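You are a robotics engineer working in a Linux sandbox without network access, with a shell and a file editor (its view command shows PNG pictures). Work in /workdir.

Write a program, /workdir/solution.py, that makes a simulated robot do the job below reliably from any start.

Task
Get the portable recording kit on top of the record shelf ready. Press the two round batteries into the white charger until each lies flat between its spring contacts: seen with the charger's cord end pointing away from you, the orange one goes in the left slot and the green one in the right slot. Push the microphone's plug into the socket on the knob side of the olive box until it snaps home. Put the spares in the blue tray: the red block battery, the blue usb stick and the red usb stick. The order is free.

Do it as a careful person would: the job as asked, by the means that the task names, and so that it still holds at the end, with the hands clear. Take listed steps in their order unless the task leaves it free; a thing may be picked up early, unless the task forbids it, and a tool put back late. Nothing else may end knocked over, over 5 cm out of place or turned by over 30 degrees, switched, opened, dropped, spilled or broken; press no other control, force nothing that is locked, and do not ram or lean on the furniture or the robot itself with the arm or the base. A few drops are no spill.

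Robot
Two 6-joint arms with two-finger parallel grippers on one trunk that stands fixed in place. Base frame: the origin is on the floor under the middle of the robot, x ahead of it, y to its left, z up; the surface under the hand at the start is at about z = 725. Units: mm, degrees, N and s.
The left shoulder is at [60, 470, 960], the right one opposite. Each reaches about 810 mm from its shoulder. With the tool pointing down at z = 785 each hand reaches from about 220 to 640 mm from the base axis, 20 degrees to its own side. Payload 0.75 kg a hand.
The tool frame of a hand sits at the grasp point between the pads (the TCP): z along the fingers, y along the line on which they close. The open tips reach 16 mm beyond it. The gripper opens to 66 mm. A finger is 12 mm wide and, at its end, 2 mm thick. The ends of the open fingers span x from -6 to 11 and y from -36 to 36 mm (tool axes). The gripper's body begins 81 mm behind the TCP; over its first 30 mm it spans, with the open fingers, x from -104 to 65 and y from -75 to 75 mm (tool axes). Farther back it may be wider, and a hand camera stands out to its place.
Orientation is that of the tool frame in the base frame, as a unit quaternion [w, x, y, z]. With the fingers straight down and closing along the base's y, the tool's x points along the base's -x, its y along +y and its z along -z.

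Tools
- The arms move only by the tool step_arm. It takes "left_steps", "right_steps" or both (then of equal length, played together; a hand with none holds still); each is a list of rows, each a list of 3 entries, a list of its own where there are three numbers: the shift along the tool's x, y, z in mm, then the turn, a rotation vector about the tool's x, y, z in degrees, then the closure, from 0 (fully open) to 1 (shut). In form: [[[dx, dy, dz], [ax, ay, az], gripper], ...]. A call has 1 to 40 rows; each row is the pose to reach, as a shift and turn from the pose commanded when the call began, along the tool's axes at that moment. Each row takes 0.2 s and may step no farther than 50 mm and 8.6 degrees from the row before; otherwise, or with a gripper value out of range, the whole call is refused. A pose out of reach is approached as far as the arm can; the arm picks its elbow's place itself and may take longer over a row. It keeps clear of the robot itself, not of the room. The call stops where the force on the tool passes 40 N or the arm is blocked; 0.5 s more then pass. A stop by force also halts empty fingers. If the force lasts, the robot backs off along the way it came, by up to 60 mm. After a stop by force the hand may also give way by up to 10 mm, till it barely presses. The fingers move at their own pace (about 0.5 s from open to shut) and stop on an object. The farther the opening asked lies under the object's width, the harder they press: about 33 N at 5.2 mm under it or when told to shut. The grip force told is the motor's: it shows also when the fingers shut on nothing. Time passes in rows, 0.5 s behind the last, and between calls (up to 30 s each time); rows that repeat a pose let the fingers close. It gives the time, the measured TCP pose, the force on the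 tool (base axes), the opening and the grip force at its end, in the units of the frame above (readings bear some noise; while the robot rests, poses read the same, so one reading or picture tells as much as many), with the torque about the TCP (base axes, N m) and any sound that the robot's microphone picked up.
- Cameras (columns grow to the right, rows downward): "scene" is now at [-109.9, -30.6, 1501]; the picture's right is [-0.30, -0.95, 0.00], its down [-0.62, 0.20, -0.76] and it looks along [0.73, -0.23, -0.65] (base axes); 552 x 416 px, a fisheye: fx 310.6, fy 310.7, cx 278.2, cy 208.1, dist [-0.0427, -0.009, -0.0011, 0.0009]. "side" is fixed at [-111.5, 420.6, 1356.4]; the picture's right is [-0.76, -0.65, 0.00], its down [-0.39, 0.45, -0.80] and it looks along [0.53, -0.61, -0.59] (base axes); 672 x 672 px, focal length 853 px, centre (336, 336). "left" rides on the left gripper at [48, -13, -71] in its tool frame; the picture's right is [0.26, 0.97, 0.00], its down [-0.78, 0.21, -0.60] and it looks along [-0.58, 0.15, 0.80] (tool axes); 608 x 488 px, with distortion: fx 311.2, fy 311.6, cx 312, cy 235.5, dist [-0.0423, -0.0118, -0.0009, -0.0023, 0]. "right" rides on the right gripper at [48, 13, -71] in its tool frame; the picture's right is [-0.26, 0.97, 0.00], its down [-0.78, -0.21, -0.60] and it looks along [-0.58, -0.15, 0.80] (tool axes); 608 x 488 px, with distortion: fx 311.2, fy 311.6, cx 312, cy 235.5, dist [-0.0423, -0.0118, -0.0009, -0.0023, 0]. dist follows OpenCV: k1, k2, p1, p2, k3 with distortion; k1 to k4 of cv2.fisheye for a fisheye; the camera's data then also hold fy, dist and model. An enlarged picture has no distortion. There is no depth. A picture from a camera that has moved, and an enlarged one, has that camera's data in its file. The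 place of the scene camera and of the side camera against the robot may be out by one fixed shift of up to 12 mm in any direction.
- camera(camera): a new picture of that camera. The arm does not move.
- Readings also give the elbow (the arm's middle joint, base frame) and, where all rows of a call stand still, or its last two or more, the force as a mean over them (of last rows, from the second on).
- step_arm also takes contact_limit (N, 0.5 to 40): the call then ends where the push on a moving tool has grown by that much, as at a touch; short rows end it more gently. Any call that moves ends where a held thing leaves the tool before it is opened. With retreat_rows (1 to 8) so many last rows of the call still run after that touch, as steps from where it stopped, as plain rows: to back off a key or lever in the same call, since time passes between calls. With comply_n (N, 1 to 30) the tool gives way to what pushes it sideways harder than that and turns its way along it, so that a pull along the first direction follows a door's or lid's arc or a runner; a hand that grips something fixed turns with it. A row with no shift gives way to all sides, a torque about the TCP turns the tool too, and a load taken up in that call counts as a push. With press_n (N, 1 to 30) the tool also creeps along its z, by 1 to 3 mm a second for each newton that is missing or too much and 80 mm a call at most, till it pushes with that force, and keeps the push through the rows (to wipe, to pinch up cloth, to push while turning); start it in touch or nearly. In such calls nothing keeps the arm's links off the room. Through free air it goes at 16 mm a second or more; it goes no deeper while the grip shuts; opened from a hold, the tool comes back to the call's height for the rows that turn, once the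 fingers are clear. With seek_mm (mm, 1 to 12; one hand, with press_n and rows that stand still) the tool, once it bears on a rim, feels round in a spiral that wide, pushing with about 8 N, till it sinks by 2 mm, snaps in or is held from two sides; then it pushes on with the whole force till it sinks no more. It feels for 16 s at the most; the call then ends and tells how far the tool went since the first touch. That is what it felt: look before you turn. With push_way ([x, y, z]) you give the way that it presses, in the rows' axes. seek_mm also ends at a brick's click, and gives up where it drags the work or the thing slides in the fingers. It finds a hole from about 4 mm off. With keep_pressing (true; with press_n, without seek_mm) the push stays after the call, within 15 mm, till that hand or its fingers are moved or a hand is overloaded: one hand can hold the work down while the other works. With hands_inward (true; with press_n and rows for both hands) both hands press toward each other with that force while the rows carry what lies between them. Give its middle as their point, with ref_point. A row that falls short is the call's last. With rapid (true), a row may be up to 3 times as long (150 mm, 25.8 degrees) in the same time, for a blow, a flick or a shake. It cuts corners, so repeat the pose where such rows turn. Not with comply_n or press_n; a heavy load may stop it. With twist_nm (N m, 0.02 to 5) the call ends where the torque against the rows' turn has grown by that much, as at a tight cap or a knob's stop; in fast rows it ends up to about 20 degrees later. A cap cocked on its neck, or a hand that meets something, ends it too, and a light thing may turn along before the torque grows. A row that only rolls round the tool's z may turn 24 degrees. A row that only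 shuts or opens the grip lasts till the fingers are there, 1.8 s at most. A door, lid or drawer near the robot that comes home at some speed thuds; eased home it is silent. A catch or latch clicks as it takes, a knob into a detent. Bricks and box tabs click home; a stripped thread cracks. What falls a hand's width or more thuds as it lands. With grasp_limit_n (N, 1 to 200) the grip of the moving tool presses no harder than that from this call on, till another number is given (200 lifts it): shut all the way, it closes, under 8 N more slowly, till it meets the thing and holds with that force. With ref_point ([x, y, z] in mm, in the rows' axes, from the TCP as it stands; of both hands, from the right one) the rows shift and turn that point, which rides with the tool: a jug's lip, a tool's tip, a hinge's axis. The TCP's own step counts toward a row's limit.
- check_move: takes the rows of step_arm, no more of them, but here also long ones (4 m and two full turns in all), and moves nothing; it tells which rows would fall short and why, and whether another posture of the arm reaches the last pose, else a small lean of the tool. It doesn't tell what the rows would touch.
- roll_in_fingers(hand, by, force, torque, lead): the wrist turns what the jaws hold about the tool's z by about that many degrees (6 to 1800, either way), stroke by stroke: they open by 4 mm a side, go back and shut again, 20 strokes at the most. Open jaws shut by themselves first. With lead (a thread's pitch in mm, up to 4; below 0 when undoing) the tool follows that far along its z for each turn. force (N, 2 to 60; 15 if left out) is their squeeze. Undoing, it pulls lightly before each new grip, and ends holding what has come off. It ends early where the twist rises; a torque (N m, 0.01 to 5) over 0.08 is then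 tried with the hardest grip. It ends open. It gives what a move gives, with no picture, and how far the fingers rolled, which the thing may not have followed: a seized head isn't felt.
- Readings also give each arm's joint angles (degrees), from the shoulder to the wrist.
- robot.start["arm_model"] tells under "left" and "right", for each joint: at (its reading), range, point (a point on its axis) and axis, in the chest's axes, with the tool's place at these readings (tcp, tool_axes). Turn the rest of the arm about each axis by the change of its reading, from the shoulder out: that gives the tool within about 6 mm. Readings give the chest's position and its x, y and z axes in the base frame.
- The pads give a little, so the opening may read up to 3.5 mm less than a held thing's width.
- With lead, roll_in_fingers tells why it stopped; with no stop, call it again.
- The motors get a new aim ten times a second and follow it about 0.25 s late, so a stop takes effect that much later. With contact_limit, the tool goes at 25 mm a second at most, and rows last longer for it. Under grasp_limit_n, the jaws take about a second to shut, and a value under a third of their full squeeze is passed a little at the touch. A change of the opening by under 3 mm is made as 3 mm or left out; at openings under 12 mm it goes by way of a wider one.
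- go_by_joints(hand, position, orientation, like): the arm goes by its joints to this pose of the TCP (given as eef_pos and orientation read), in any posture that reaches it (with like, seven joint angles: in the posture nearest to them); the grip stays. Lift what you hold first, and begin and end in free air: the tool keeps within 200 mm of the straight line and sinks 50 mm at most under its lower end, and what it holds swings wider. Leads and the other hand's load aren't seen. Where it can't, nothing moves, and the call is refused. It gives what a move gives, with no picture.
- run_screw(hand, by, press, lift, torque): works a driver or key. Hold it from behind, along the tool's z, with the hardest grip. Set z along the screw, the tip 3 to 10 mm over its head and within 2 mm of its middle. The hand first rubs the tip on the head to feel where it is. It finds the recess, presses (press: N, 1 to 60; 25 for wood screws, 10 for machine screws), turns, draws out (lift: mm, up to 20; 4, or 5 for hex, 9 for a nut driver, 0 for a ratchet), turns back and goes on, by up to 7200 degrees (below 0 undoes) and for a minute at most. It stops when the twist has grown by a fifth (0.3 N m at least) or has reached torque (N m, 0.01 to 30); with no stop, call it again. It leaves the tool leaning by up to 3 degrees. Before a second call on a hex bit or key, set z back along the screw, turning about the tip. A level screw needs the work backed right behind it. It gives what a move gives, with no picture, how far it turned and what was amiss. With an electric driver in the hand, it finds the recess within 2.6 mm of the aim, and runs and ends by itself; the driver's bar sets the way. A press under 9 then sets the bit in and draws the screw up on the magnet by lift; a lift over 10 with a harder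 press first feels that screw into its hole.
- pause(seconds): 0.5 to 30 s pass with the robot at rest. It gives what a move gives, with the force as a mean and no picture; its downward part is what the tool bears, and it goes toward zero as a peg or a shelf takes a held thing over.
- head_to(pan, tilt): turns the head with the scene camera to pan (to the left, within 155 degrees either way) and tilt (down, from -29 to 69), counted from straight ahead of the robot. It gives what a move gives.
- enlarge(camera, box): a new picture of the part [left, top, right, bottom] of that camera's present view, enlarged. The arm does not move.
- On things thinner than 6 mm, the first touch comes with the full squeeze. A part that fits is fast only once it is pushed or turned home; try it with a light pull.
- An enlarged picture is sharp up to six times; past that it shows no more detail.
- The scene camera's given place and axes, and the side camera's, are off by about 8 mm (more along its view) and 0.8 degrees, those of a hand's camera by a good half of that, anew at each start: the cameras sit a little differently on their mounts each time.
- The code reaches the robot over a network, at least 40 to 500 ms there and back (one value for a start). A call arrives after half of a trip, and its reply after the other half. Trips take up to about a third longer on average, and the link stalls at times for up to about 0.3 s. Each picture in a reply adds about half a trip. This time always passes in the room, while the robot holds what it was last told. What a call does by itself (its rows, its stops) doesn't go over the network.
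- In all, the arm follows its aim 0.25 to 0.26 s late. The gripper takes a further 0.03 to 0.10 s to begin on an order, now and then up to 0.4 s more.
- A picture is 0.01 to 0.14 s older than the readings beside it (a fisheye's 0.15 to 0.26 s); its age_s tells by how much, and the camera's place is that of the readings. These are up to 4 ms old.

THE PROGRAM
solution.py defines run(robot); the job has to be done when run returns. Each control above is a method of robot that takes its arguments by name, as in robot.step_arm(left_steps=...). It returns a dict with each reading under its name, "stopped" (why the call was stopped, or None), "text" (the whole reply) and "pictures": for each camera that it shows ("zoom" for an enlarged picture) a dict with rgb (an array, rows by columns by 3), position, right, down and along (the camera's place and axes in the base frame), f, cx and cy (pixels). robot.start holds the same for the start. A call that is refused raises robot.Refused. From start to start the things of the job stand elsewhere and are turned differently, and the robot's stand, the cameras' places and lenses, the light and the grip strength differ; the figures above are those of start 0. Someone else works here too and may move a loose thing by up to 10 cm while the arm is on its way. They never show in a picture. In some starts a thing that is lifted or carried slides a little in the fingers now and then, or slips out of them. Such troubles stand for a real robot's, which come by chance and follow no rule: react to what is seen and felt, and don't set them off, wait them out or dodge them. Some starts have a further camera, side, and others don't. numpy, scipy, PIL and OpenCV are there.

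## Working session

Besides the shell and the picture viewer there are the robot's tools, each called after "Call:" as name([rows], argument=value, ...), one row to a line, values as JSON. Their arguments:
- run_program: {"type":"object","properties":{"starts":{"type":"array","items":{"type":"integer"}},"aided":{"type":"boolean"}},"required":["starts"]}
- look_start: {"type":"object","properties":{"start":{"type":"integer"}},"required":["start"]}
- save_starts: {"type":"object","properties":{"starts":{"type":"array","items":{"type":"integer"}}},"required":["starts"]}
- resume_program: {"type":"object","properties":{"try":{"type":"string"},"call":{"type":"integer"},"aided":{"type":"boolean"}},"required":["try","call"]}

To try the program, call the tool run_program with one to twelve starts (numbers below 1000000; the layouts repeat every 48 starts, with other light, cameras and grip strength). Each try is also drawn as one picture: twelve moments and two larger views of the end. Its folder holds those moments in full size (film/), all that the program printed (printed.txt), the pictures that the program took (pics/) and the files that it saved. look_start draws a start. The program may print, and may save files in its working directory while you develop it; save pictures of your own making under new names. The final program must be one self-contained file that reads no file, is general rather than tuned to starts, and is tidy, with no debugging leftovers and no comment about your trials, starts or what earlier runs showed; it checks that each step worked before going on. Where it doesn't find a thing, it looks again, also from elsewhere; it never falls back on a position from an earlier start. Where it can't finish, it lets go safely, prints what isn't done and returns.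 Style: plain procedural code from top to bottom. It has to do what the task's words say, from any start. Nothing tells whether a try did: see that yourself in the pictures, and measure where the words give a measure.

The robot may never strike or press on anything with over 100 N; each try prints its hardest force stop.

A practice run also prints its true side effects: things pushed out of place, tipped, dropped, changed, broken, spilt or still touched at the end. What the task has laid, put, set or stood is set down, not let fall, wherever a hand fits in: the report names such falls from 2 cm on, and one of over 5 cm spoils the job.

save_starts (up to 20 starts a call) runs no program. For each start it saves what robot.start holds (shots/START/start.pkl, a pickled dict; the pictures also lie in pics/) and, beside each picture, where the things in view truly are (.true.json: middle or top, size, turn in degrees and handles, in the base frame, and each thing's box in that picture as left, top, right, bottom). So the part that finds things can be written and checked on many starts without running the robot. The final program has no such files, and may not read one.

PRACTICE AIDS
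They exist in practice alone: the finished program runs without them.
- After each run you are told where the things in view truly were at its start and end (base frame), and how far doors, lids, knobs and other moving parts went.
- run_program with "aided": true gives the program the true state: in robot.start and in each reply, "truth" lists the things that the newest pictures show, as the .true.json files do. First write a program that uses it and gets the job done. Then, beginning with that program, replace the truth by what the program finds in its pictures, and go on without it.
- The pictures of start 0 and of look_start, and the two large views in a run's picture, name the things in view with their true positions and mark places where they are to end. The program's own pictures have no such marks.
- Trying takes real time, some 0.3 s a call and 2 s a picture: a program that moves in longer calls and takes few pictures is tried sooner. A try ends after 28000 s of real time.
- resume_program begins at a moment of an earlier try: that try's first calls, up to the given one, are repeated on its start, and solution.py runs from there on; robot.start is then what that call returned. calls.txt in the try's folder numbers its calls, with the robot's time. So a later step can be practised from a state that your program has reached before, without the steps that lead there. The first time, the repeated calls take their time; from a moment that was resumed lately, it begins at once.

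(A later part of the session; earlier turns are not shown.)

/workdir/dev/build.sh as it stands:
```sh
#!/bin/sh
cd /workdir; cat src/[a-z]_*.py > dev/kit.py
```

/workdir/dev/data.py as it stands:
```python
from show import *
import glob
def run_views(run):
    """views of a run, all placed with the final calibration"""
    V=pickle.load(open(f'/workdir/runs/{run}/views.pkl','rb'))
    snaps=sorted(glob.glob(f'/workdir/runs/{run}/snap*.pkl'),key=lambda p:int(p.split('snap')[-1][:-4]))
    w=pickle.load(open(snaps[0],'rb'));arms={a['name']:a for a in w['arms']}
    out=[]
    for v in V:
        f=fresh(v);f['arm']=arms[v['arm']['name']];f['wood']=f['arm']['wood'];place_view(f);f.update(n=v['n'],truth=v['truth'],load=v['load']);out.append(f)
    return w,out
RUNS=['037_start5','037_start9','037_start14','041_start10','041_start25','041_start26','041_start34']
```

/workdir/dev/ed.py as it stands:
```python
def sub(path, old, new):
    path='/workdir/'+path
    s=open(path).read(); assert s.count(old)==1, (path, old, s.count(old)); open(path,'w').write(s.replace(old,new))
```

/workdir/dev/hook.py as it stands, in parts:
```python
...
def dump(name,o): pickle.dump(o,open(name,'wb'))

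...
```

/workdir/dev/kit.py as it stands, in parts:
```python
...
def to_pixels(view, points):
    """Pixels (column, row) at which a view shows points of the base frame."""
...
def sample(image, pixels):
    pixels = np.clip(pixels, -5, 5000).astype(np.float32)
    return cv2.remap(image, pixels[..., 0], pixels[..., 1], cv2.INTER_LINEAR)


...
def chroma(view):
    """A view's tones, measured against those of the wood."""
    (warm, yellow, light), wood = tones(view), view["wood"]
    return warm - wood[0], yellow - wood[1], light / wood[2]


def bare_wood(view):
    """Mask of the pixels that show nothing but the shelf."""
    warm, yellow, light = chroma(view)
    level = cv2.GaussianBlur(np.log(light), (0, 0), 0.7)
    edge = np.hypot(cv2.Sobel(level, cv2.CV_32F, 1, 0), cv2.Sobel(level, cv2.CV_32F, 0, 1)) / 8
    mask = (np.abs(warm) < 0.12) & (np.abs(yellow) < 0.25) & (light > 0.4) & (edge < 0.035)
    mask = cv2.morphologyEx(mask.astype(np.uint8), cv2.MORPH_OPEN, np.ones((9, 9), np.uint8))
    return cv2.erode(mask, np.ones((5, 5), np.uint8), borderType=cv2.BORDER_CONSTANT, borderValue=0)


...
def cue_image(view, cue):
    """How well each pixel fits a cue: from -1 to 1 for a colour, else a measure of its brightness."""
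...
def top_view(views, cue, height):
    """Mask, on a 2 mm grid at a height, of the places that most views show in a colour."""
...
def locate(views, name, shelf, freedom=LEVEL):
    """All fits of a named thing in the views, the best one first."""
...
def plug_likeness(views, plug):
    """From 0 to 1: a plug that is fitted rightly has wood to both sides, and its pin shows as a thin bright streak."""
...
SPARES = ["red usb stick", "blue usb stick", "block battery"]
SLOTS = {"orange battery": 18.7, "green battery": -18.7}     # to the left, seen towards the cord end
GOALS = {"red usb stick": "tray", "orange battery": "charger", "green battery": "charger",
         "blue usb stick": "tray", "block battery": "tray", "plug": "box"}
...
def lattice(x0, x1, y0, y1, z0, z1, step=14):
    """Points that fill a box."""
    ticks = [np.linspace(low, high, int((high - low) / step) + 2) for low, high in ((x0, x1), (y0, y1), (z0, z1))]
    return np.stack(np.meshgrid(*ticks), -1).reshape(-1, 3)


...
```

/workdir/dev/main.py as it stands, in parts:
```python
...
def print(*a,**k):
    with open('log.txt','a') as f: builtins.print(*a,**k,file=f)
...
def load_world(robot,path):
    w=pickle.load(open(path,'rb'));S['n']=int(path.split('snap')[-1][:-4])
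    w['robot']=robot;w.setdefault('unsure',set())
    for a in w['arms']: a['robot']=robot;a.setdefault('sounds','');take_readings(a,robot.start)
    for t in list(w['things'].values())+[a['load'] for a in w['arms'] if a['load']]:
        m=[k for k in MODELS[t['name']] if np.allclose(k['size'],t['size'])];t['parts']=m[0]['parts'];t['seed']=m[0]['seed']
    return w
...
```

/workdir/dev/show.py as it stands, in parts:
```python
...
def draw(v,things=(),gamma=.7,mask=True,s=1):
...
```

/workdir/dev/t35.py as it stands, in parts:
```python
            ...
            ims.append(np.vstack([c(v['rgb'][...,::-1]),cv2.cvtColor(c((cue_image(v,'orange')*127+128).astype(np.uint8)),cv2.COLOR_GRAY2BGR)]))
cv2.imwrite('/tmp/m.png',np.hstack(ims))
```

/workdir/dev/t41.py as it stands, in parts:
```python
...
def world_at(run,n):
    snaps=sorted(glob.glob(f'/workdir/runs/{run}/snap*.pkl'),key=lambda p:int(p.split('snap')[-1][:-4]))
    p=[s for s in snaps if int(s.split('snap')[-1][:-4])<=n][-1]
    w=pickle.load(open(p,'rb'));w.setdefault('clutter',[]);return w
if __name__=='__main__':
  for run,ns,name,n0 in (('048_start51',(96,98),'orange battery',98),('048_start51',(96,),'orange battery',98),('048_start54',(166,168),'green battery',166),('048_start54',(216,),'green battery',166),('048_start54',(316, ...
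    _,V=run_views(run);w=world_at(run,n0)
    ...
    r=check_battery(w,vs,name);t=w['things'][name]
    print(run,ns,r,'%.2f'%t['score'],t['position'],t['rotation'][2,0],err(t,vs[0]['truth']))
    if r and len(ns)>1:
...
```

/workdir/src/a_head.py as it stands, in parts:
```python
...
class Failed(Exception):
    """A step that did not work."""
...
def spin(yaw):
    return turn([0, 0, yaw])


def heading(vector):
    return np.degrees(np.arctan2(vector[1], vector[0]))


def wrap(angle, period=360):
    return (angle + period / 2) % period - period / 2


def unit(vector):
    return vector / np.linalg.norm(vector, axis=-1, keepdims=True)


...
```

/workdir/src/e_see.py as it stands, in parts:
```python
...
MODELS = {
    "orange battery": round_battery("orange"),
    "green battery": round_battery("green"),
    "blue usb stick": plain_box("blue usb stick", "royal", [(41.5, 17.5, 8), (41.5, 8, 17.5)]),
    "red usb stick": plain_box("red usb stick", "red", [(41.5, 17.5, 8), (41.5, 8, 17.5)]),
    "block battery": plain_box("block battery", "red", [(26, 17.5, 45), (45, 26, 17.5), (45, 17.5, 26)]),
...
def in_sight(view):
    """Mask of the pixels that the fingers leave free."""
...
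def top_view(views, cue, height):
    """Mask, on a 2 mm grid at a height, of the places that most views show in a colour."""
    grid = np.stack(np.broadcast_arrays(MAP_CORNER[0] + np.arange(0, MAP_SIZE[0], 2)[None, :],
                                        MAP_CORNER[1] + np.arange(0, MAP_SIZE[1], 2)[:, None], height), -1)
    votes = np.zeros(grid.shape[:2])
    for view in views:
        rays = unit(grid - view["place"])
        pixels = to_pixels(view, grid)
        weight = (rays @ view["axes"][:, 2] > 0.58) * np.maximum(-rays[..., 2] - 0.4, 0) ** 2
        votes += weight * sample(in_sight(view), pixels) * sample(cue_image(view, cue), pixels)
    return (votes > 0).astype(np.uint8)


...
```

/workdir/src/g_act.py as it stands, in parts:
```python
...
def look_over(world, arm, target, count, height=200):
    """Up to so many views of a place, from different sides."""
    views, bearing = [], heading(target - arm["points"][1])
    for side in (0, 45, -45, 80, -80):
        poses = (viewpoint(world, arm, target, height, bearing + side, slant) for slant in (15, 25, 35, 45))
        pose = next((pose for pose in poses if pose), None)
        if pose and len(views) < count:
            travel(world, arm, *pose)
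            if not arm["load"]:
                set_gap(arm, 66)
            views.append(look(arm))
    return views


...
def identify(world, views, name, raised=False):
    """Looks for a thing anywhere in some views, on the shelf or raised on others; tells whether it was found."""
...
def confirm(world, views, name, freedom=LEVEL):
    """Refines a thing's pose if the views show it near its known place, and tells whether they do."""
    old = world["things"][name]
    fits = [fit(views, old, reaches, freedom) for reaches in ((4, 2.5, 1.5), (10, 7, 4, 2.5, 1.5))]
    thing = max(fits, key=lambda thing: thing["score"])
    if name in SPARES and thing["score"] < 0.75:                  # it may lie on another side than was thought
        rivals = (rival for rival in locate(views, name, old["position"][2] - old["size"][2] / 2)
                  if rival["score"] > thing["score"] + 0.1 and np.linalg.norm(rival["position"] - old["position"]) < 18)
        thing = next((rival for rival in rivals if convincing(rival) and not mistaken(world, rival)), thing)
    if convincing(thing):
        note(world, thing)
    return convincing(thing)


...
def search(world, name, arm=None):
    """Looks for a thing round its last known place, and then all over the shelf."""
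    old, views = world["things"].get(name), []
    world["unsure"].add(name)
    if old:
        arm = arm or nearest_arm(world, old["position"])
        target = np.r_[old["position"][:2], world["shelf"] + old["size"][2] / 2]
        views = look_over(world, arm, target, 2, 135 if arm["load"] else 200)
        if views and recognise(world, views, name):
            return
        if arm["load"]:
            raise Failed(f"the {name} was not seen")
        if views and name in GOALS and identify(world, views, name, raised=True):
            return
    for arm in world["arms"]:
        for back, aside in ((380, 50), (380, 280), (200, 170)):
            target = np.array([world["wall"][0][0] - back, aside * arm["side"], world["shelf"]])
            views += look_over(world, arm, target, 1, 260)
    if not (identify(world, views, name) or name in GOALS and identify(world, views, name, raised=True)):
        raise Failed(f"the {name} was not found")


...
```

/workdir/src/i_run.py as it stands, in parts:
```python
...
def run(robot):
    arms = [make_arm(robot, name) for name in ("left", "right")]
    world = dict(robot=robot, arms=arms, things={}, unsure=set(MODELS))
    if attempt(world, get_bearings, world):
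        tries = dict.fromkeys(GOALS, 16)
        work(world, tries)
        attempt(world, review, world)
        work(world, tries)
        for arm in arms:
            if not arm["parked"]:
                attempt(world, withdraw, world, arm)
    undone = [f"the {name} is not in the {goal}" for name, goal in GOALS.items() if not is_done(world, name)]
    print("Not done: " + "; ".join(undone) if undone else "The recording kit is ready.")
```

```bash
cd /workdir && sed -n 1,45p runs/060_start98/log.txt | cut -c1-170; cd dev; cat > t50.py <<'EOF'
from t41 import *
w,V=run_views('060_start98')
vs=[v for v in V if 75<v['n']<102]
ims=[]
for v in vs:
    im=draw(v,gamma=.8);m=(cue_image(v,'orange')>0).astype(np.uint8)
    cv2.drawContours(im,cv2.findContours(m,cv2.RETR_LIST,cv2.CHAIN_APPROX_NONE)[0],-1,(255,255,0),1)
    cv2.putText(im,'%d %s'%(v['n'],v['arm']['name']),(8,24),0,.8,(0,255,255),2);ims.append(cv2.resize(im,(456,366)))
while len(ims)%4: ims.append(np.zeros_like(ims[0]))
cv2.imwrite('/tmp/m.png',np.vstack([np.hstack(ims[i:i+4]) for i in range(0,len(ims),4)]))
for g in (vs[:1],vs[1:3],vs[1:]):
    print([(t['position'],round(t['score'],2),round(t['doubt'],2)) for t in locate(g,'orange battery',w['shelf'])])
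EOF
python3 t50.py
```

```text
49 !! calibration: 56 pairs of views agree within 0.27 mm
49 !! calibration: 179 pairs of views agree within 0.24 mm
49 !! calibration: 177 pairs of views agree within 0.23 mm
   49 see orange battery True 0.76 0.10 [ 309.46 -146.51  731.69] [-4.54  0.49 -0.31 -0.3 ]
   49 see green battery True 0.66 0.12 [390.88  58.58 731.69] [-4.12  0.58 -0.31  1.4 ]
   49 see blue usb stick True 0.93 0.10 [345.77 141.43 728.69] [-5.23  1.43 -0.31  0.2 ]
   49 see red usb stick True 0.87 0.13 [566.9   71.89 728.69] [-4.1   1.89 -0.31  1.63]
   49 see block battery True 0.90 0.09 [291.23  74.71 747.19] [-4.77  0.71 -1.81  1.22]
   49 see tray True 0.97 0.17 [518.32 203.79 731.69] [-5.68  1.79 -0.31  0.06]
   49 see charger True 0.68 0.09 [426.28 -48.5  739.19] None
   49 see box True 0.68 0.11 [ 514.5  -228.15  750.69] [-5.5   1.85 -0.31  0.27]
   49 see plug True 0.74 0.16 [ 354.81 -200.35  730.69] [-3.19 -0.35 -0.31 -0.31]
49 t 89.6 BRING red usb stick l c16 y2 l30 g32 
   52 see red usb stick True 0.80 0.41 [565.71  71.42 728.69] [-5.29  1.42 -0.31 -0.36]
   61 load 0.76 [ 5.22 -0.31 15.96] moved [-2.48 -0.31  0.16] [ 0.01  7.79 -0.06] err [-4.92  0.28  0.64 -0.19] gap 16.7 tilt 98.2 
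   61 see tray True 0.73 0.19 [518.32 203.79 731.69] [-5.68  1.79 -0.31  0.06]
   73 see tray True 0.93 0.21 [519.32 202.19 731.69] [-5.68  1.19 -0.31  0.02]
   73 see red usb stick True 0.87 0.18 [554.45 216.17 732.69] [-4.55  1.17 -0.31  0.08]
73 t 162.8 BRING orange battery r c16 y136 l8 g28 
   77 see orange battery False 0.76 0.10 [ 309.46 -146.51  731.69] [-22.54 -84.51  -0.31   6.7 ]
   77 see orange battery False 0.76 0.10 [ 309.46 -146.51  731.69] [-22.54 -84.51  -0.31   6.7 ]
   77 see orange battery False 0.76 0.10 [ 309.46 -146.51  731.69] [-22.54 -84.51  -0.31   6.7 ]
77 !! the orange battery is not where it was
   83 see charger True 0.72 0.10 [425.73 -49.6  739.19] [-4.27  0.4   0.19  0.03]
   87 see orange battery False 0.76 0.10 [ 309.46 -146.51  731.69] [-22.54 -84.51  -0.31   6.7 ]
   87 see orange battery False 0.76 0.10 [ 309.46 -146.51  731.69] [-22.54 -84.51  -0.31   6.7 ]
   87 see orange battery False 0.76 0.10 [ 309.46 -146.51  731.69] [-22.54 -84.51  -0.31   6.7 ]
   101 see orange battery False 0.76 0.10 [ 309.46 -146.51  731.69] [-22.54 -84.51  -0.31   6.7 ]
   101 see orange battery False 0.76 0.10 [ 309.46 -146.51  731.69] [-22.54 -84.51  -0.31   6.7 ]
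101 !! the orange battery was not found
   106 see charger True 0.73 0.10 [425.81 -49.5  739.19] [-4.19  0.5   0.19 -0.  ]
   110 see orange battery False 0.76 0.10 [ 309.46 -146.51  731.69] [-22.54 -84.51  -0.31   6.7 ]
   110 see orange battery False 0.76 0.10 [ 309.46 -146.51  731.69] [-22.54 -84.51  -0.31   6.7 ]
   110 see orange battery False 0.76 0.10 [ 309.46 -146.51  731.69] [-22.54 -84.51  -0.31   6.7 ]
   124 see orange battery False 0.76 0.10 [ 309.46 -146.51  731.69] [-22.54 -84.51  -0.31   6.7 ]
   124 see orange battery False 0.76 0.10 [ 309.46 -146.51  731.69] [-22.54 -84.51  -0.31   6.7 ]
124 !! the orange battery was not found
   129 see charger True 0.77 0.10 [425.61 -49.7  739.19] [-4.39  0.3   0.19  0.01]
   133 see orange battery False 0.76 0.10 [ 309.46 -146.51  731.69] [-22.54 -84.51  -0.31   6.7 ]
   133 see orange battery False 0.76 0.10 [ 309.46 -146.51  731.69] [-22.54 -84.51  -0.31   6.7 ]
   133 see orange battery False 0.76 0.10 [ 309.46 -146.51  731.69] [-22.54 -84.51  -0.31   6.7 ]
   147 see orange battery False 0.76 0.10 [ 309.46 -146.51  731.69] [-22.54 -84.51  -0.31   6.7 ]
   147 see orange battery False 0.76 0.10 [ 309.46 -146.51  731.69] [-22.54 -84.51  -0.31   6.7 ]
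147 !! the orange battery was not found
   152 see charger True 0.75 0.10 [425.66 -49.53 739.19] [-4.34  0.47  0.19 -0.  ]
[]
[(array([327.3 , -61.99, 731.69]), np.float64(0.63), np.float64(0.23)), (array([334.95, -71.29, 731.69]), np.float64(0.44), np.float64(0.29))]
[]
```

View /tmp/m.png

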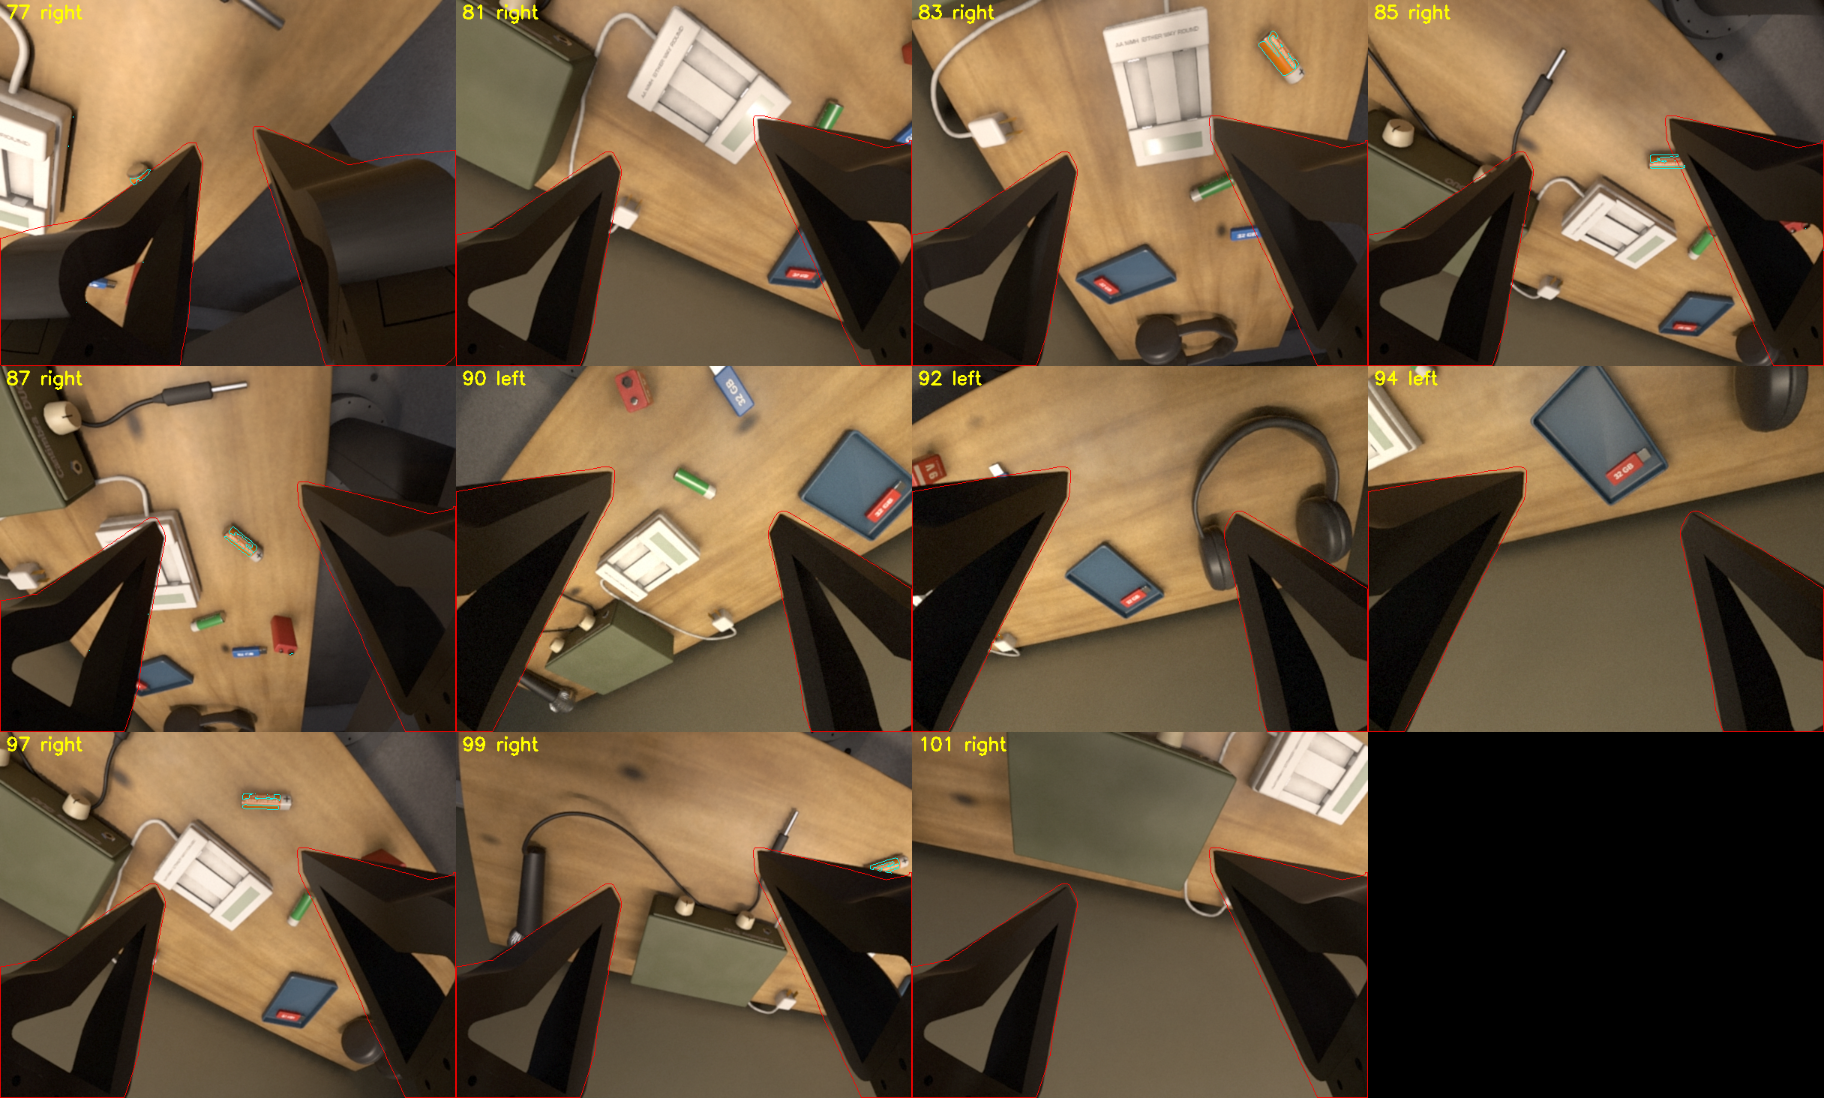

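```bash
cd /workdir/dev; cat > t50.py <<'EOF'
from t41 import *
w,V=run_views('060_start98')
vs=[v for v in V if v['n'] in (83,85,87,97,99)]
P=np.array([327.3,-62,731.7]);rows=[]
for v in vs:
    c=to_pixels(v,P).astype(int);x0,y0=max(c[0]-45,0),max(c[1]-45,0);x0=min(x0,608-90)
    s=np.s_[y0:y0+90,x0:x0+90]
    wm,ye,li=chroma(v)
    g=lambda a:np.repeat(np.clip(a,0,255).astype(np.uint8)[...,None],3,2)
    rows.append(np.vstack([cv2.resize(x,None,fx=3,fy=3,interpolation=cv2.INTER_NEAREST) for x in (v['rgb'][s][...,::-1],g(128+wm[s]*300),g(128+ye[s]*200),g(128+127*cue_image(v,'orange')[s]))]))
    if v['n'] in (87,97):
        print(v['n'],v['wood'])
        d=spin(129+90)[:,0]
        for k in range(-12,13,2):
            p=to_pixels(v,P-spin(129)[:,0]*6+d*k).astype(int);print(k,v['rgb'][p[1],p[0]],'%.2f %.2f %.2f'%(wm[p[1],p[0]],ye[p[1],p[0]],li[p[1],p[0]]))
cv2.imwrite('/tmp/m.png',np.hstack(rows))
EOF
python3 t50.py
```

```text
87 [  0.31   0.48 158.68]
-12 [172 128  79] -0.02 -0.03 1.13
-10 [178 113  58] 0.14 0.17 1.17
-8 [192  99  29] 0.31 0.57 1.24
-6 [213 110  40] 0.31 0.40 1.38
-4 [217 131  80] 0.17 -0.00 1.42
-2 [190 105  51] 0.23 0.13 1.26
0 [172 100  56] 0.21 0.06 1.13
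2 [182 124  90] 0.11 -0.11 1.10
4 [99 46 15] 0.33 0.30 0.69
6 [84 43 17] 0.30 0.33 0.56
8 [52 32 16] 0.10 0.09 0.39
10 [67 47 28] 0.02 -0.01 0.47
12 [122  88  56] -0.00 -0.05 0.80
97 [  0.31   0.48 158.68]
-12 [144 108  72] -0.03 -0.10 0.95
-10 [140 105  70] -0.02 -0.10 0.92
-8 [149  93  52] 0.15 0.08 0.98
-6 [176  81  11] 0.42 1.05 1.14
-4 [181  89  31] 0.33 0.34 1.22
-2 [209 140 100] 0.08 -0.16 1.37
0 [195 130  85] 0.09 -0.06 1.26
2 [151  76  28] 0.29 0.26 1.03
4 [150  97  63] 0.14 -0.04 0.95
6 [96 55 26] 0.18 0.13 0.66
8 [98 71 44] 0.00 -0.04 0.67
10 [115  84  53] -0.01 -0.06 0.77
12 [137 101  67] -0.02 -0.08 0.90
```

View /tmp/m.png

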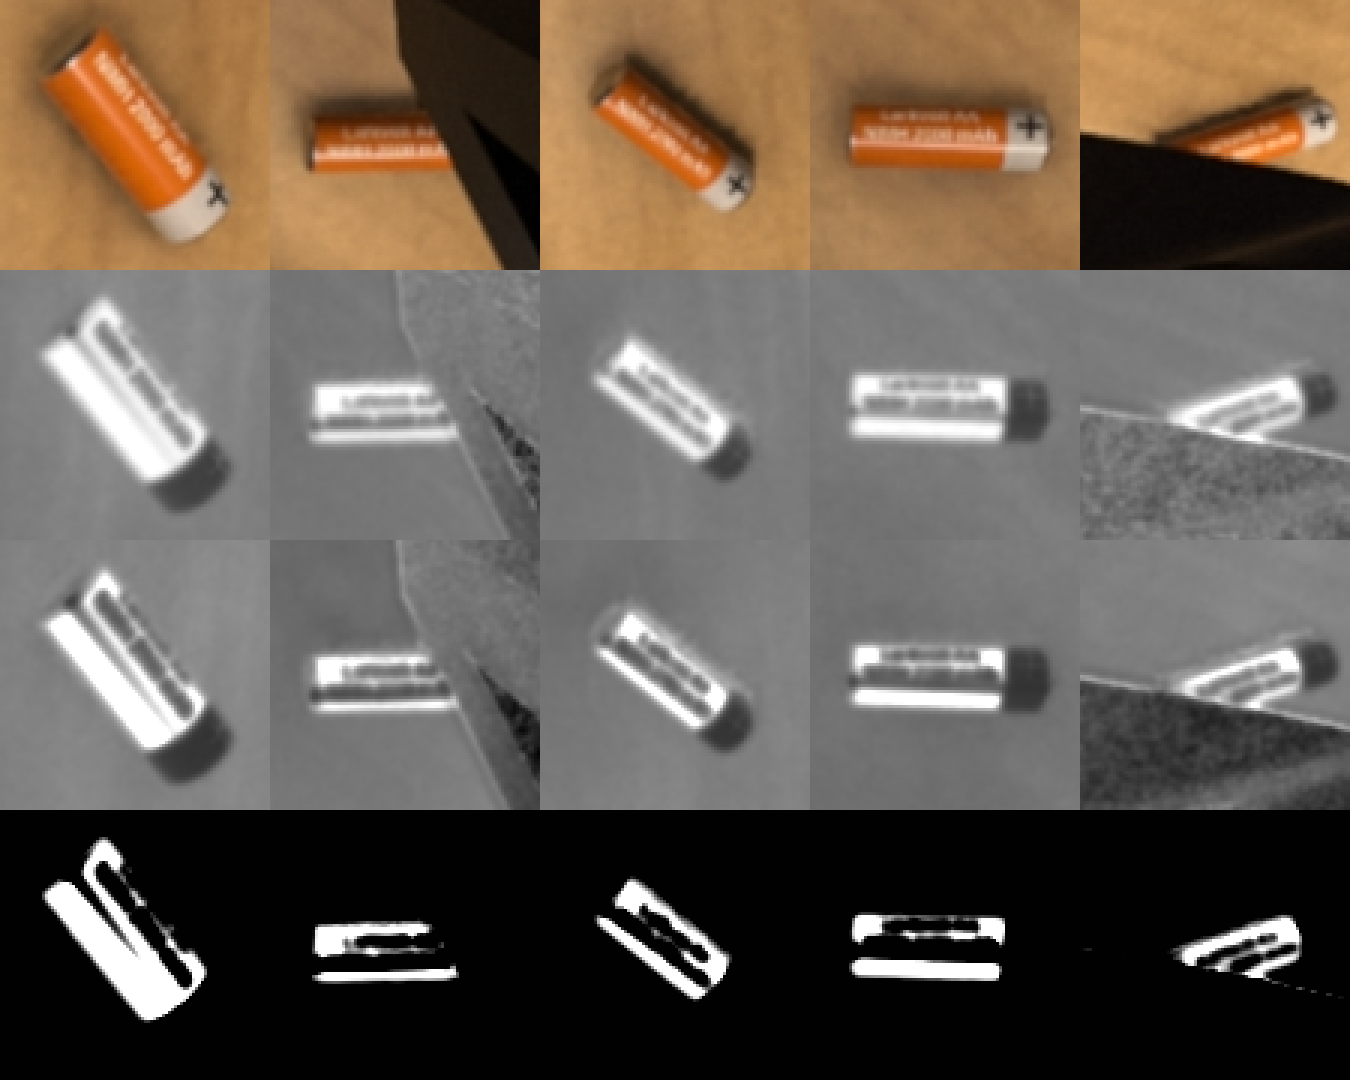

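```bash
cd /workdir/dev && python3 - <<'EOF'
from ed import sub
sub('src/e_see.py','''        votes += weight * sample(in_sight(view), pixels) * sample(cue_image(view, cue), pixels)
''','''        shown = sample(cue_image(view, cue), pixels)
        if cue in ("orange", "green"):                 # white lettering covers half of a round battery's width
            shown = cv2.morphologyEx(shown, cv2.MORPH_CLOSE, np.ones((6, 6), np.uint8)[:5, :5])
        votes += weight * sample(in_sight(view), pixels) * shown
'''.replace('np.ones((6, 6), np.uint8)[:5, :5]','np.ones((5, 5), np.uint8)'))
sub('src/g_act.py','''    if not (identify(world, views, name) or name in GOALS and identify(world, views, name, raised=True)):
        raise Failed(f"the {name} was not found")
''','''    if not (any(identify(world, some, name) for some in [views] + [[view] for view in views])
            or name in GOALS and identify(world, views, name, raised=True)):
        world["misses"] += 1
        raise Failed(f"the {name} was not found")
''')
sub('src/g_act.py','''    """Up to so many views of a place, from different sides."""
    views, bearing = [], heading(target - arm["points"][1])
''','''    """Up to so many views of a place, from different sides. After each search in vain these sides change."""
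    views, bearing = [], heading(target - arm["points"][1]) + wrap(22 * world["misses"], 70)
''')
sub('src/i_run.py','''things={}, unsure=set(MODELS))''','''things={}, unsure=set(MODELS), misses=0)''')
EOF
sed -i "s/w\['robot'\]=robot;w.setdefault('unsure',set())/w['robot']=robot;w.setdefault('unsure',set());w.setdefault('misses',0)/" main.py
cd /workdir && sh dev/build.sh && awk 'length>120' src/*.py; cd dev; cat > t50.py <<'EOF'
from t41 import *
w,V=run_views('060_start98')
vs=[v for v in V if 75<v['n']<102]
for g in [vs[1:3],vs[3:5],vs[3:]]+[[v] for v in vs]:
    print([v['n'] for v in g],[(t['position'],round(t['score'],2),round(t['doubt'],2)) for t in locate(g,'orange battery',w['shelf'])])
EOF
python3 t50.py
```

```text
[81, 83] [(array([327.3 , -61.99, 731.69]), np.float64(0.63), np.float64(0.23)), (array([334.95, -71.29, 731.69]), np.float64(0.44), np.float64(0.29))]
[85, 87] [(array([327.78, -60.56, 731.69]), np.float64(0.76), np.float64(0.2)), (array([335.34, -69.97, 731.69]), np.float64(0.48), np.float64(0.25))]
[85, 87, 90, 92, 94, 97, 99, 101] [(array([327.77, -60.89, 731.69]), np.float64(0.73), np.float64(0.12)), (array([335.72, -70.73, 731.69]), np.float64(0.5), np.float64(0.17))]
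[77] []
[81] []
[83] [(array([327.3 , -61.99, 731.69]), np.float64(0.63), np.float64(0.23)), (array([334.95, -71.29, 731.69]), np.float64(0.44), np.float64(0.29))]
[85] [(array([327.55, -60.31, 731.69]), np.float64(0.74), np.float64(0.45)), (array([335.23, -69.73, 731.69]), np.float64(0.43), np.float64(0.37))]
[87] [(array([328.12, -61.19, 731.69]), np.float64(0.76), np.float64(0.22)), (array([336.  , -71.09, 731.69]), np.float64(0.49), np.float64(0.34))]
[90] []
[92] []
[94] []
[97] [(array([327.2 , -61.25, 731.69]), np.float64(0.8), np.float64(0.19)), (array([335.42, -71.42, 731.69]), np.float64(0.47), np.float64(0.31))]
[99] [(array([336.02, -70.88, 731.69]), np.float64(0.56), np.float64(0.38)), (array([328.08, -61.19, 731.69]), np.float64(0.55), np.float64(0.3))]
[101] []
```

```bash
cd /workdir/dev && python3 - <<'EOF'
from ed import sub
sub('src/g_act.py','''    if name in SPARES and thing["score"] < 0.75:                  # it may lie on another side than was thought
        rivals = (rival for rival in locate(views, name, old["position"][2] - old["size"][2] / 2)
                  if rival["score"] > thing["score"] + 0.1 and np.linalg.norm(rival["position"] - old["position"]) < 18)
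''','''    ground = old["position"][2] - old["size"][2] / 2
    if name in [*SPARES, *SLOTS] and thing["score"] < 0.75 and ground < world["shelf"] + 8:
        # It may lie on another side than was thought, or the other way round.
        rivals = (rival for rival in locate(views, name, ground)
                  if rival["score"] > thing["score"] + 0.1 and np.linalg.norm(rival["position"] - old["position"]) < 18)
''')
EOF
cd /workdir && sh dev/build.sh; cd dev; python3 -c "
from t41 import *
w,V=run_views('060_start98');print(V[30]['truth'][0])"; cat > t51.py <<'EOF'
from t41 import *
import os,sys
from multiprocessing import Pool
np.set_printoptions(precision=1,suppress=True)
cv2.setNumThreads(1)
KINDS={'rechargeable':['orange battery','green battery'],'usb':['blue usb stick','red usb stick'],'block':['block battery'],'microphone plug':['plug']}
def one(run):
    out=[]
    try: w,V=run_views(run)
    except Exception: return out
    for v in V[22:]:
        if v['load'] or v['focal'][0]>400 or v['place'][2]<w['shelf']+140: continue
        ww=world_at(run,max(v['n'],49)) if glob.glob(f'/workdir/runs/{run}/snap*.pkl') else w
        for key,names in KINDS.items():
            T=[t for t in v['truth'] if key in t['name'] and 'centre' in t]
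            found=[]
            for name in names:
                w2=dict(w,things={k:dict(t) for k,t in ww['things'].items() if k=='tray'},unsure=set(),clutter=[])
                if identify(w2,[v],name): found.append(w2['things'][name])
            for t in T:
                c=np.array(t['centre'])
                if c[2]>w['shelf']+(32 if key=='block' else 13): continue
                around=to_pixels(v,c+lattice(-30,30,-30,30,0,0))
                if sample(in_sight(v),around[None]).min()<.99 or np.linalg.norm(c-v['place'])>330 or unit(c-v['place'])@v['axes'][:,2]<.68: continue
                near=[f for f in found if np.linalg.norm(f['position']-c)<22]
                out.append((run,v['n'],key,'ok' if near else 'miss',c,near and near[0]['score'],near and err(near[0],[t]),to_pixels(v,c)))
            for f in found:
                if not any(np.linalg.norm(f['position']-t['centre'])<30 for t in T): out.append((run,v['n'],f['name'],'false',f['position'],f['score'],None,to_pixels(v,f['position'])))
    return out
if __name__=='__main__':
    runs=[os.path.basename(d) for d in sorted(glob.glob('/workdir/runs/0[456]*_start*')) if os.path.exists(d+'/views.pkl') and int(os.path.basename(d)[:3])>=int(sys.argv[1])]
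    with Pool(2) as p: R=sum(p.map(one,runs,1),[])
    pickle.dump(R,open('/tmp/R51.pkl','wb'))
    from collections import Counter
    print(len(runs),Counter((r[2],r[3]) for r in R))
EOF
time timeout 570 python3 t51.py 55
```

```text
{'name': 'rechargeable battery', 'centre': [332.0, -62.0, 732.0], 'size': [50.0, 14.0, 14.0], 'yaw': 129.0, 'tilt': 137, 'foot_top_z': [722.0, 742.0]}
24 Counter({('usb', 'ok'): 155, ('plug', 'false'): 71, ('block', 'ok'): 58, ('green battery', 'false'): 57, ('rechargeable', 'ok'): 40, ('red usb stick', 'false'): 33, ('block battery', 'false'): 32, ('microphone plug', 'ok'): 31, ('usb', 'miss'): 19, ('block', 'miss'): 14, ('orange battery', 'false'): 10, ('microphone plug', 'miss'): 2})
real	2m2.610s
user	3m20.014s
sys	0m21.348s
```

```bash
cd /workdir/dev && cat > t52.py <<'EOF'
from t41 import *
import sys
R=pickle.load(open('/tmp/R51.pkl','rb'))
kind=sys.argv[1]
sel=[r for r in R if (r[3]==kind if kind!='wrong' else r[3]=='ok' and (abs(r[6][3])>12 and r[2]!='block' or np.linalg.norm(r[6][:2])>11))]
if len(sys.argv)>2: sel=[r for r in sel if r[2] in sys.argv[2:]]
print(len(sel))
sel=sel[::max(1,len(sel)//60+(len(sel)%60>0))]
cache={};ims=[]
for r in sel:
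    if r[0] not in cache: cache={r[0]:run_views(r[0])}
    v=[v for v in cache[r[0]][1] if v['n']==r[1]][0]
    im=cv2.copyMakeBorder(draw(v,mask=False,gamma=.8),75,75,75,75,cv2.BORDER_CONSTANT);x,y=np.clip(r[7].astype(int),0,[607,487])
    im=im[y:y+150,x:x+150].copy();cv2.circle(im,(75,75),2,(255,0,255),-1)
    cv2.putText(im,'%s %d %s'%(r[0].replace('_start','/')[1:],r[1],r[2][:5]),(2,11),0,.38,(0,255,255),1)
    if r[5]: cv2.putText(im,'%.2f'%r[5],(2,145),0,.4,(0,255,255),1)
    ims.append(im)
while len(ims)%10: ims.append(np.zeros_like(ims[0]))
cv2.imwrite('/tmp/m_%s.png'%kind,np.vstack([np.hstack(ims[i:i+10]) for i in range(0,len(ims),10)]))
EOF
python3 t52.py false; python3 t52.py miss; python3 t52.py wrong
```

```text
203
35
3
```

View /tmp/m_false.png

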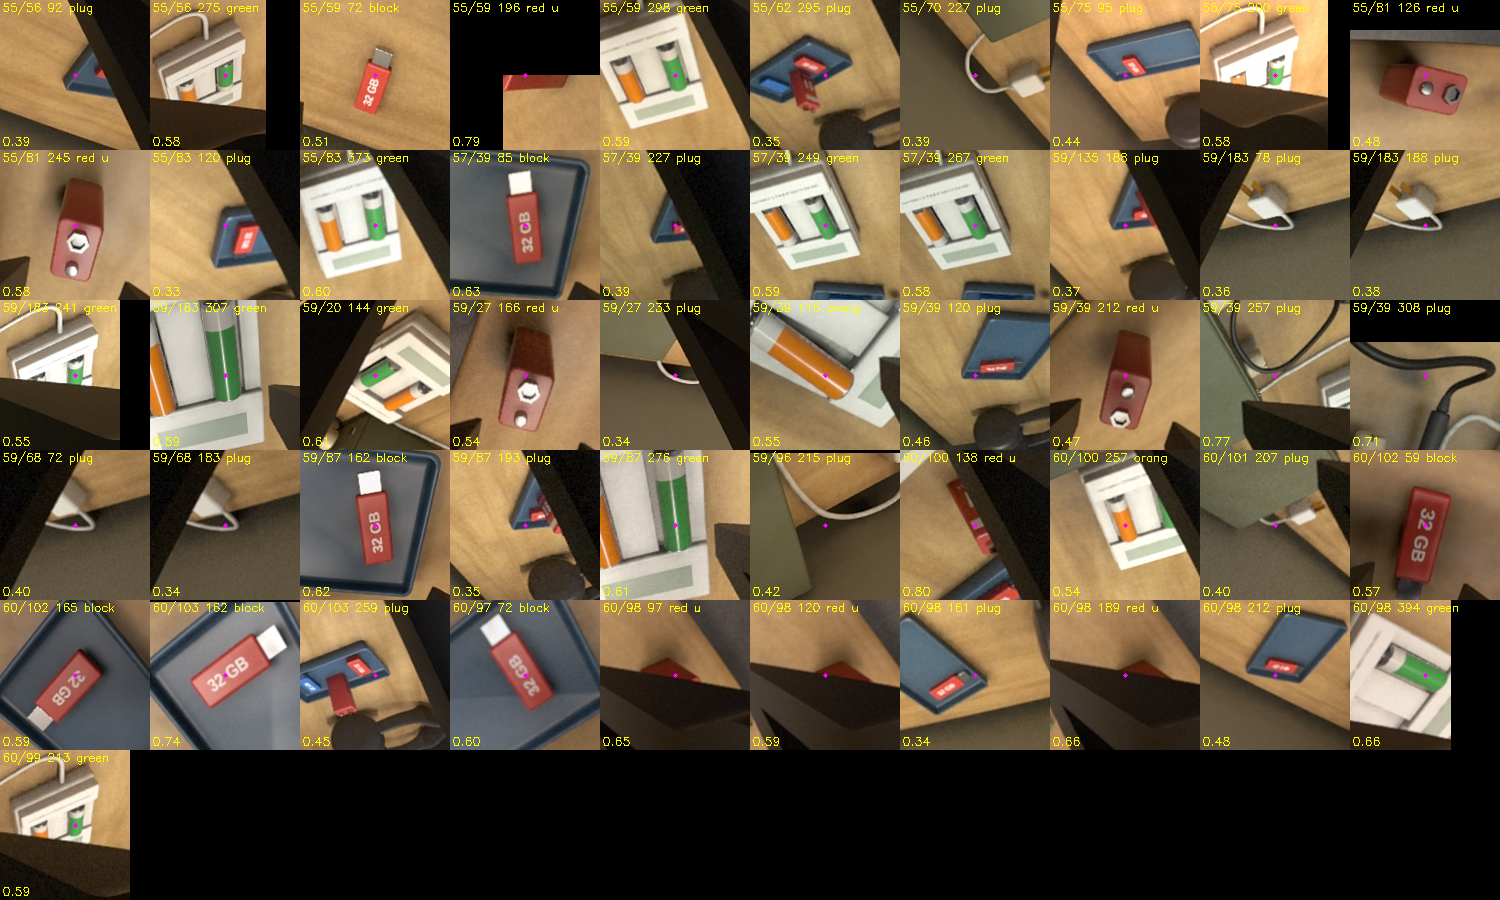

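View /tmp/m_miss.png

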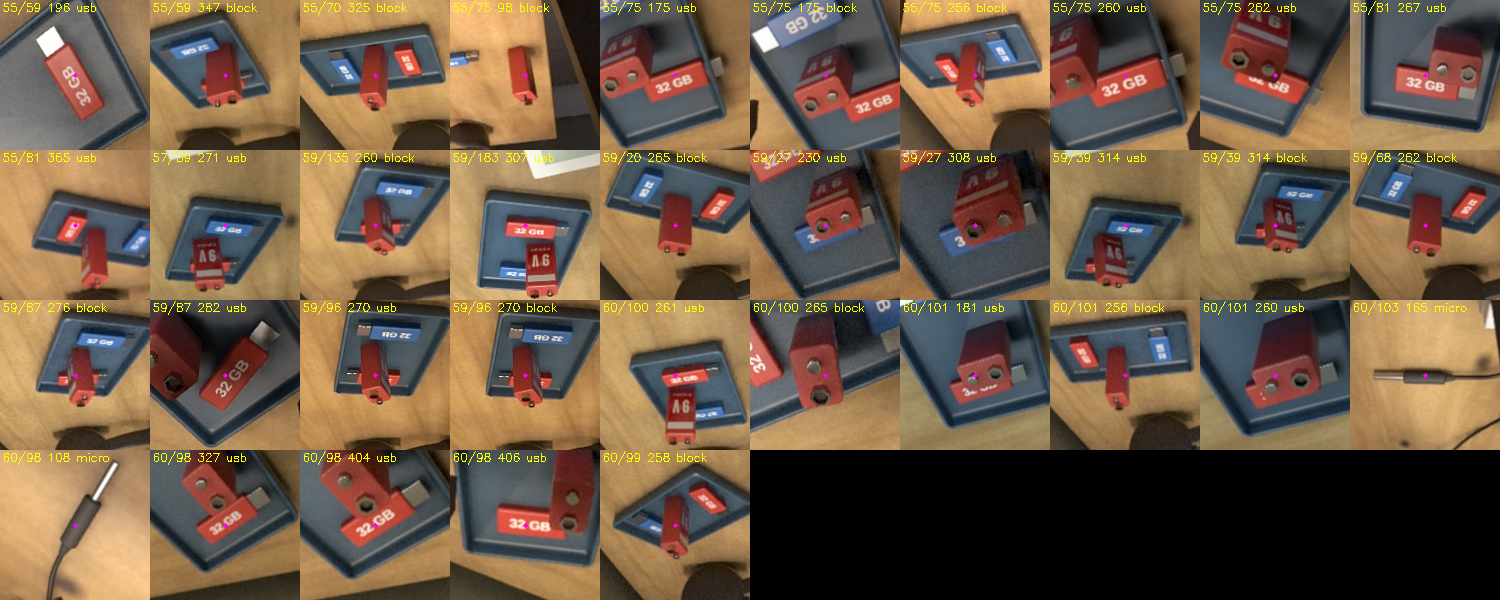

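```bash
cd /workdir/dev && cat > t53.py <<'EOF'
from t41 import *
R=pickle.load(open('/tmp/R51.pkl','rb'))
print('true',np.sort([r[5] for r in R if r[2]=='microphone plug' and r[3]=='ok']))
print('false',np.sort([r[5] for r in R if r[2]=='plug' and r[3]=='false']))
print([(r[0],r[1],r[2],round(r[5],2),r[6]) for r in R if r[3]=='ok' and (abs(r[6][3])>12 and r[2]!='block' or np.linalg.norm(r[6][:2])>11)])
cols=[]
for run,n in (('060_start98',108),('060_start103',165),('060_start98',85),('060_start98',87)):
    w,V=run_views(run);v=[v for v in V if v['n']==n][0];P=w['things']['plug']['position']
    print([(t['position'],round(t['score'],2),round(plug_likeness([v],t),2)) for t in locate([v],'plug',w['shelf']) if np.linalg.norm(t['position']-P)<40])
    x,y=to_pixels(v,P).astype(int);wm,ye,li=chroma(v);print(v['rgb'][y,x],wm[y,x],ye[y,x],li[y,x])
    s=np.s_[max(y-60,0):max(y-60,0)+120,x-60:x+60];g=lambda a:np.repeat(np.clip(a,0,255).astype(np.uint8)[...,None],3,2)
    m=top_view([v],'black',w['shelf']+6);c=((P[:2]-MAP_CORNER)/2).astype(int)
    cols.append(np.vstack([cv2.resize(x,(300,300),interpolation=cv2.INTER_NEAREST) for x in (v['rgb'][s][...,::-1],g(128+127*cue_image(v,'black')[s]),g(255*m[c[1]-30:c[1]+30,c[0]-30:c[0]+30].astype(int)))]))
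cv2.imwrite('/tmp/m.png',np.hstack(cols))
EOF
python3 t53.py; grep -h "see plug True" ../runs/0[456]*/log.txt | awk '{print $5}' | sort -n | uniq -c | tr '\n' ' '
```

```text
true [0.59 0.75 0.77 0.78 0.79 0.8  0.85 0.87 0.87 0.88 0.89 0.89 0.92 0.92 0.93 0.95 0.96 0.96 0.96 0.97 0.97 0.97 0.98 0.98 0.98 0.99 0.99 1.   1.02 1.05 1.07]
false [0.33 0.33 0.33 0.33 0.33 0.34 0.34 0.34 0.34 0.34 0.34 0.34 0.34 0.34 0.34 0.34 0.35 0.35 0.35 0.35 0.35 0.35 0.35 0.36 0.36 0.36 0.36 0.36 0.37 0.37 0.37 0.37 0.37 0.37 0.38 0.38 0.38 0.38 0.38
 0.39 0.39 0.39 0.39 0.39 0.39 0.4  0.4  0.4  0.41 0.41 0.41 0.42 0.44 0.44 0.44 0.45 0.45 0.46 0.46 0.46 0.47 0.47 0.48 0.51 0.51 0.55 0.56 0.58 0.59 0.71 0.77]
[('055_start83', 69, 'usb', np.float64(0.83), array([-9.03,  8.1 , 10.03,  0.61])), ('059_start183', 307, 'usb', np.float64(0.48), array([ -3.14,  -9.45,   0.24, -80.67])), ('060_start100', 189, 'block', np.float64(0.46), array([-12.59, -13.92, -11.13, -83.78]))]
[]
[77 68 61] -0.1946263 -0.374534 0.52070796
[(array([ 357.07, -202.35,  733.4 ]), np.float64(0.43), np.float32(0.32)), (array([ 357.98, -202.2 ,  733.4 ]), np.float64(0.36), np.float32(0.0))]
[64 57 52] -0.17283204 -0.352717 0.40618202
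[(array([ 355.8 , -198.34,  730.69]), np.float64(0.52), np.float32(1.0)), (array([ 356.86, -199.17,  730.69]), np.float64(0.46), np.float32(0.5))]
[66 58 52] -0.19657248 -0.37575442 0.44988567
[(array([ 354.42, -200.17,  730.69]), np.float64(0.51), np.float32(1.0)), (array([ 355.49, -200.36,  730.69]), np.float64(0.46), np.float32(0.54))]
[63 56 51] -0.19564286 -0.38571626 0.43807507
      4 0.34       1 0.35       1 0.36       1 0.37       3 0.41       1 0.42       1 0.44       5 0.45       2 0.46       3 0.47       6 0.48       7 0.49       6 0.50       7 0.51      10 0.52       9 0.53       9 0.54       9 0.55       6 0.56       9 0.57       2 0.58       8 0.59       8 0.60       5 0.61       7 0.62       1 0.63       3 0.64       6 0.65       1 0.66       5 0.67       1 0.68       3 0.70       1 0.72       2 0.74       1 0.76       2 0.79       1 0.80       2 0.83       1 0.87       2 0.88       1 0.90       2 0.91       1 0.92       3 0.93       3 0.96       2 0.98       1 0.99       3 1.00       1 1.01       1 1.03       2 1.04       1 1.05 
```

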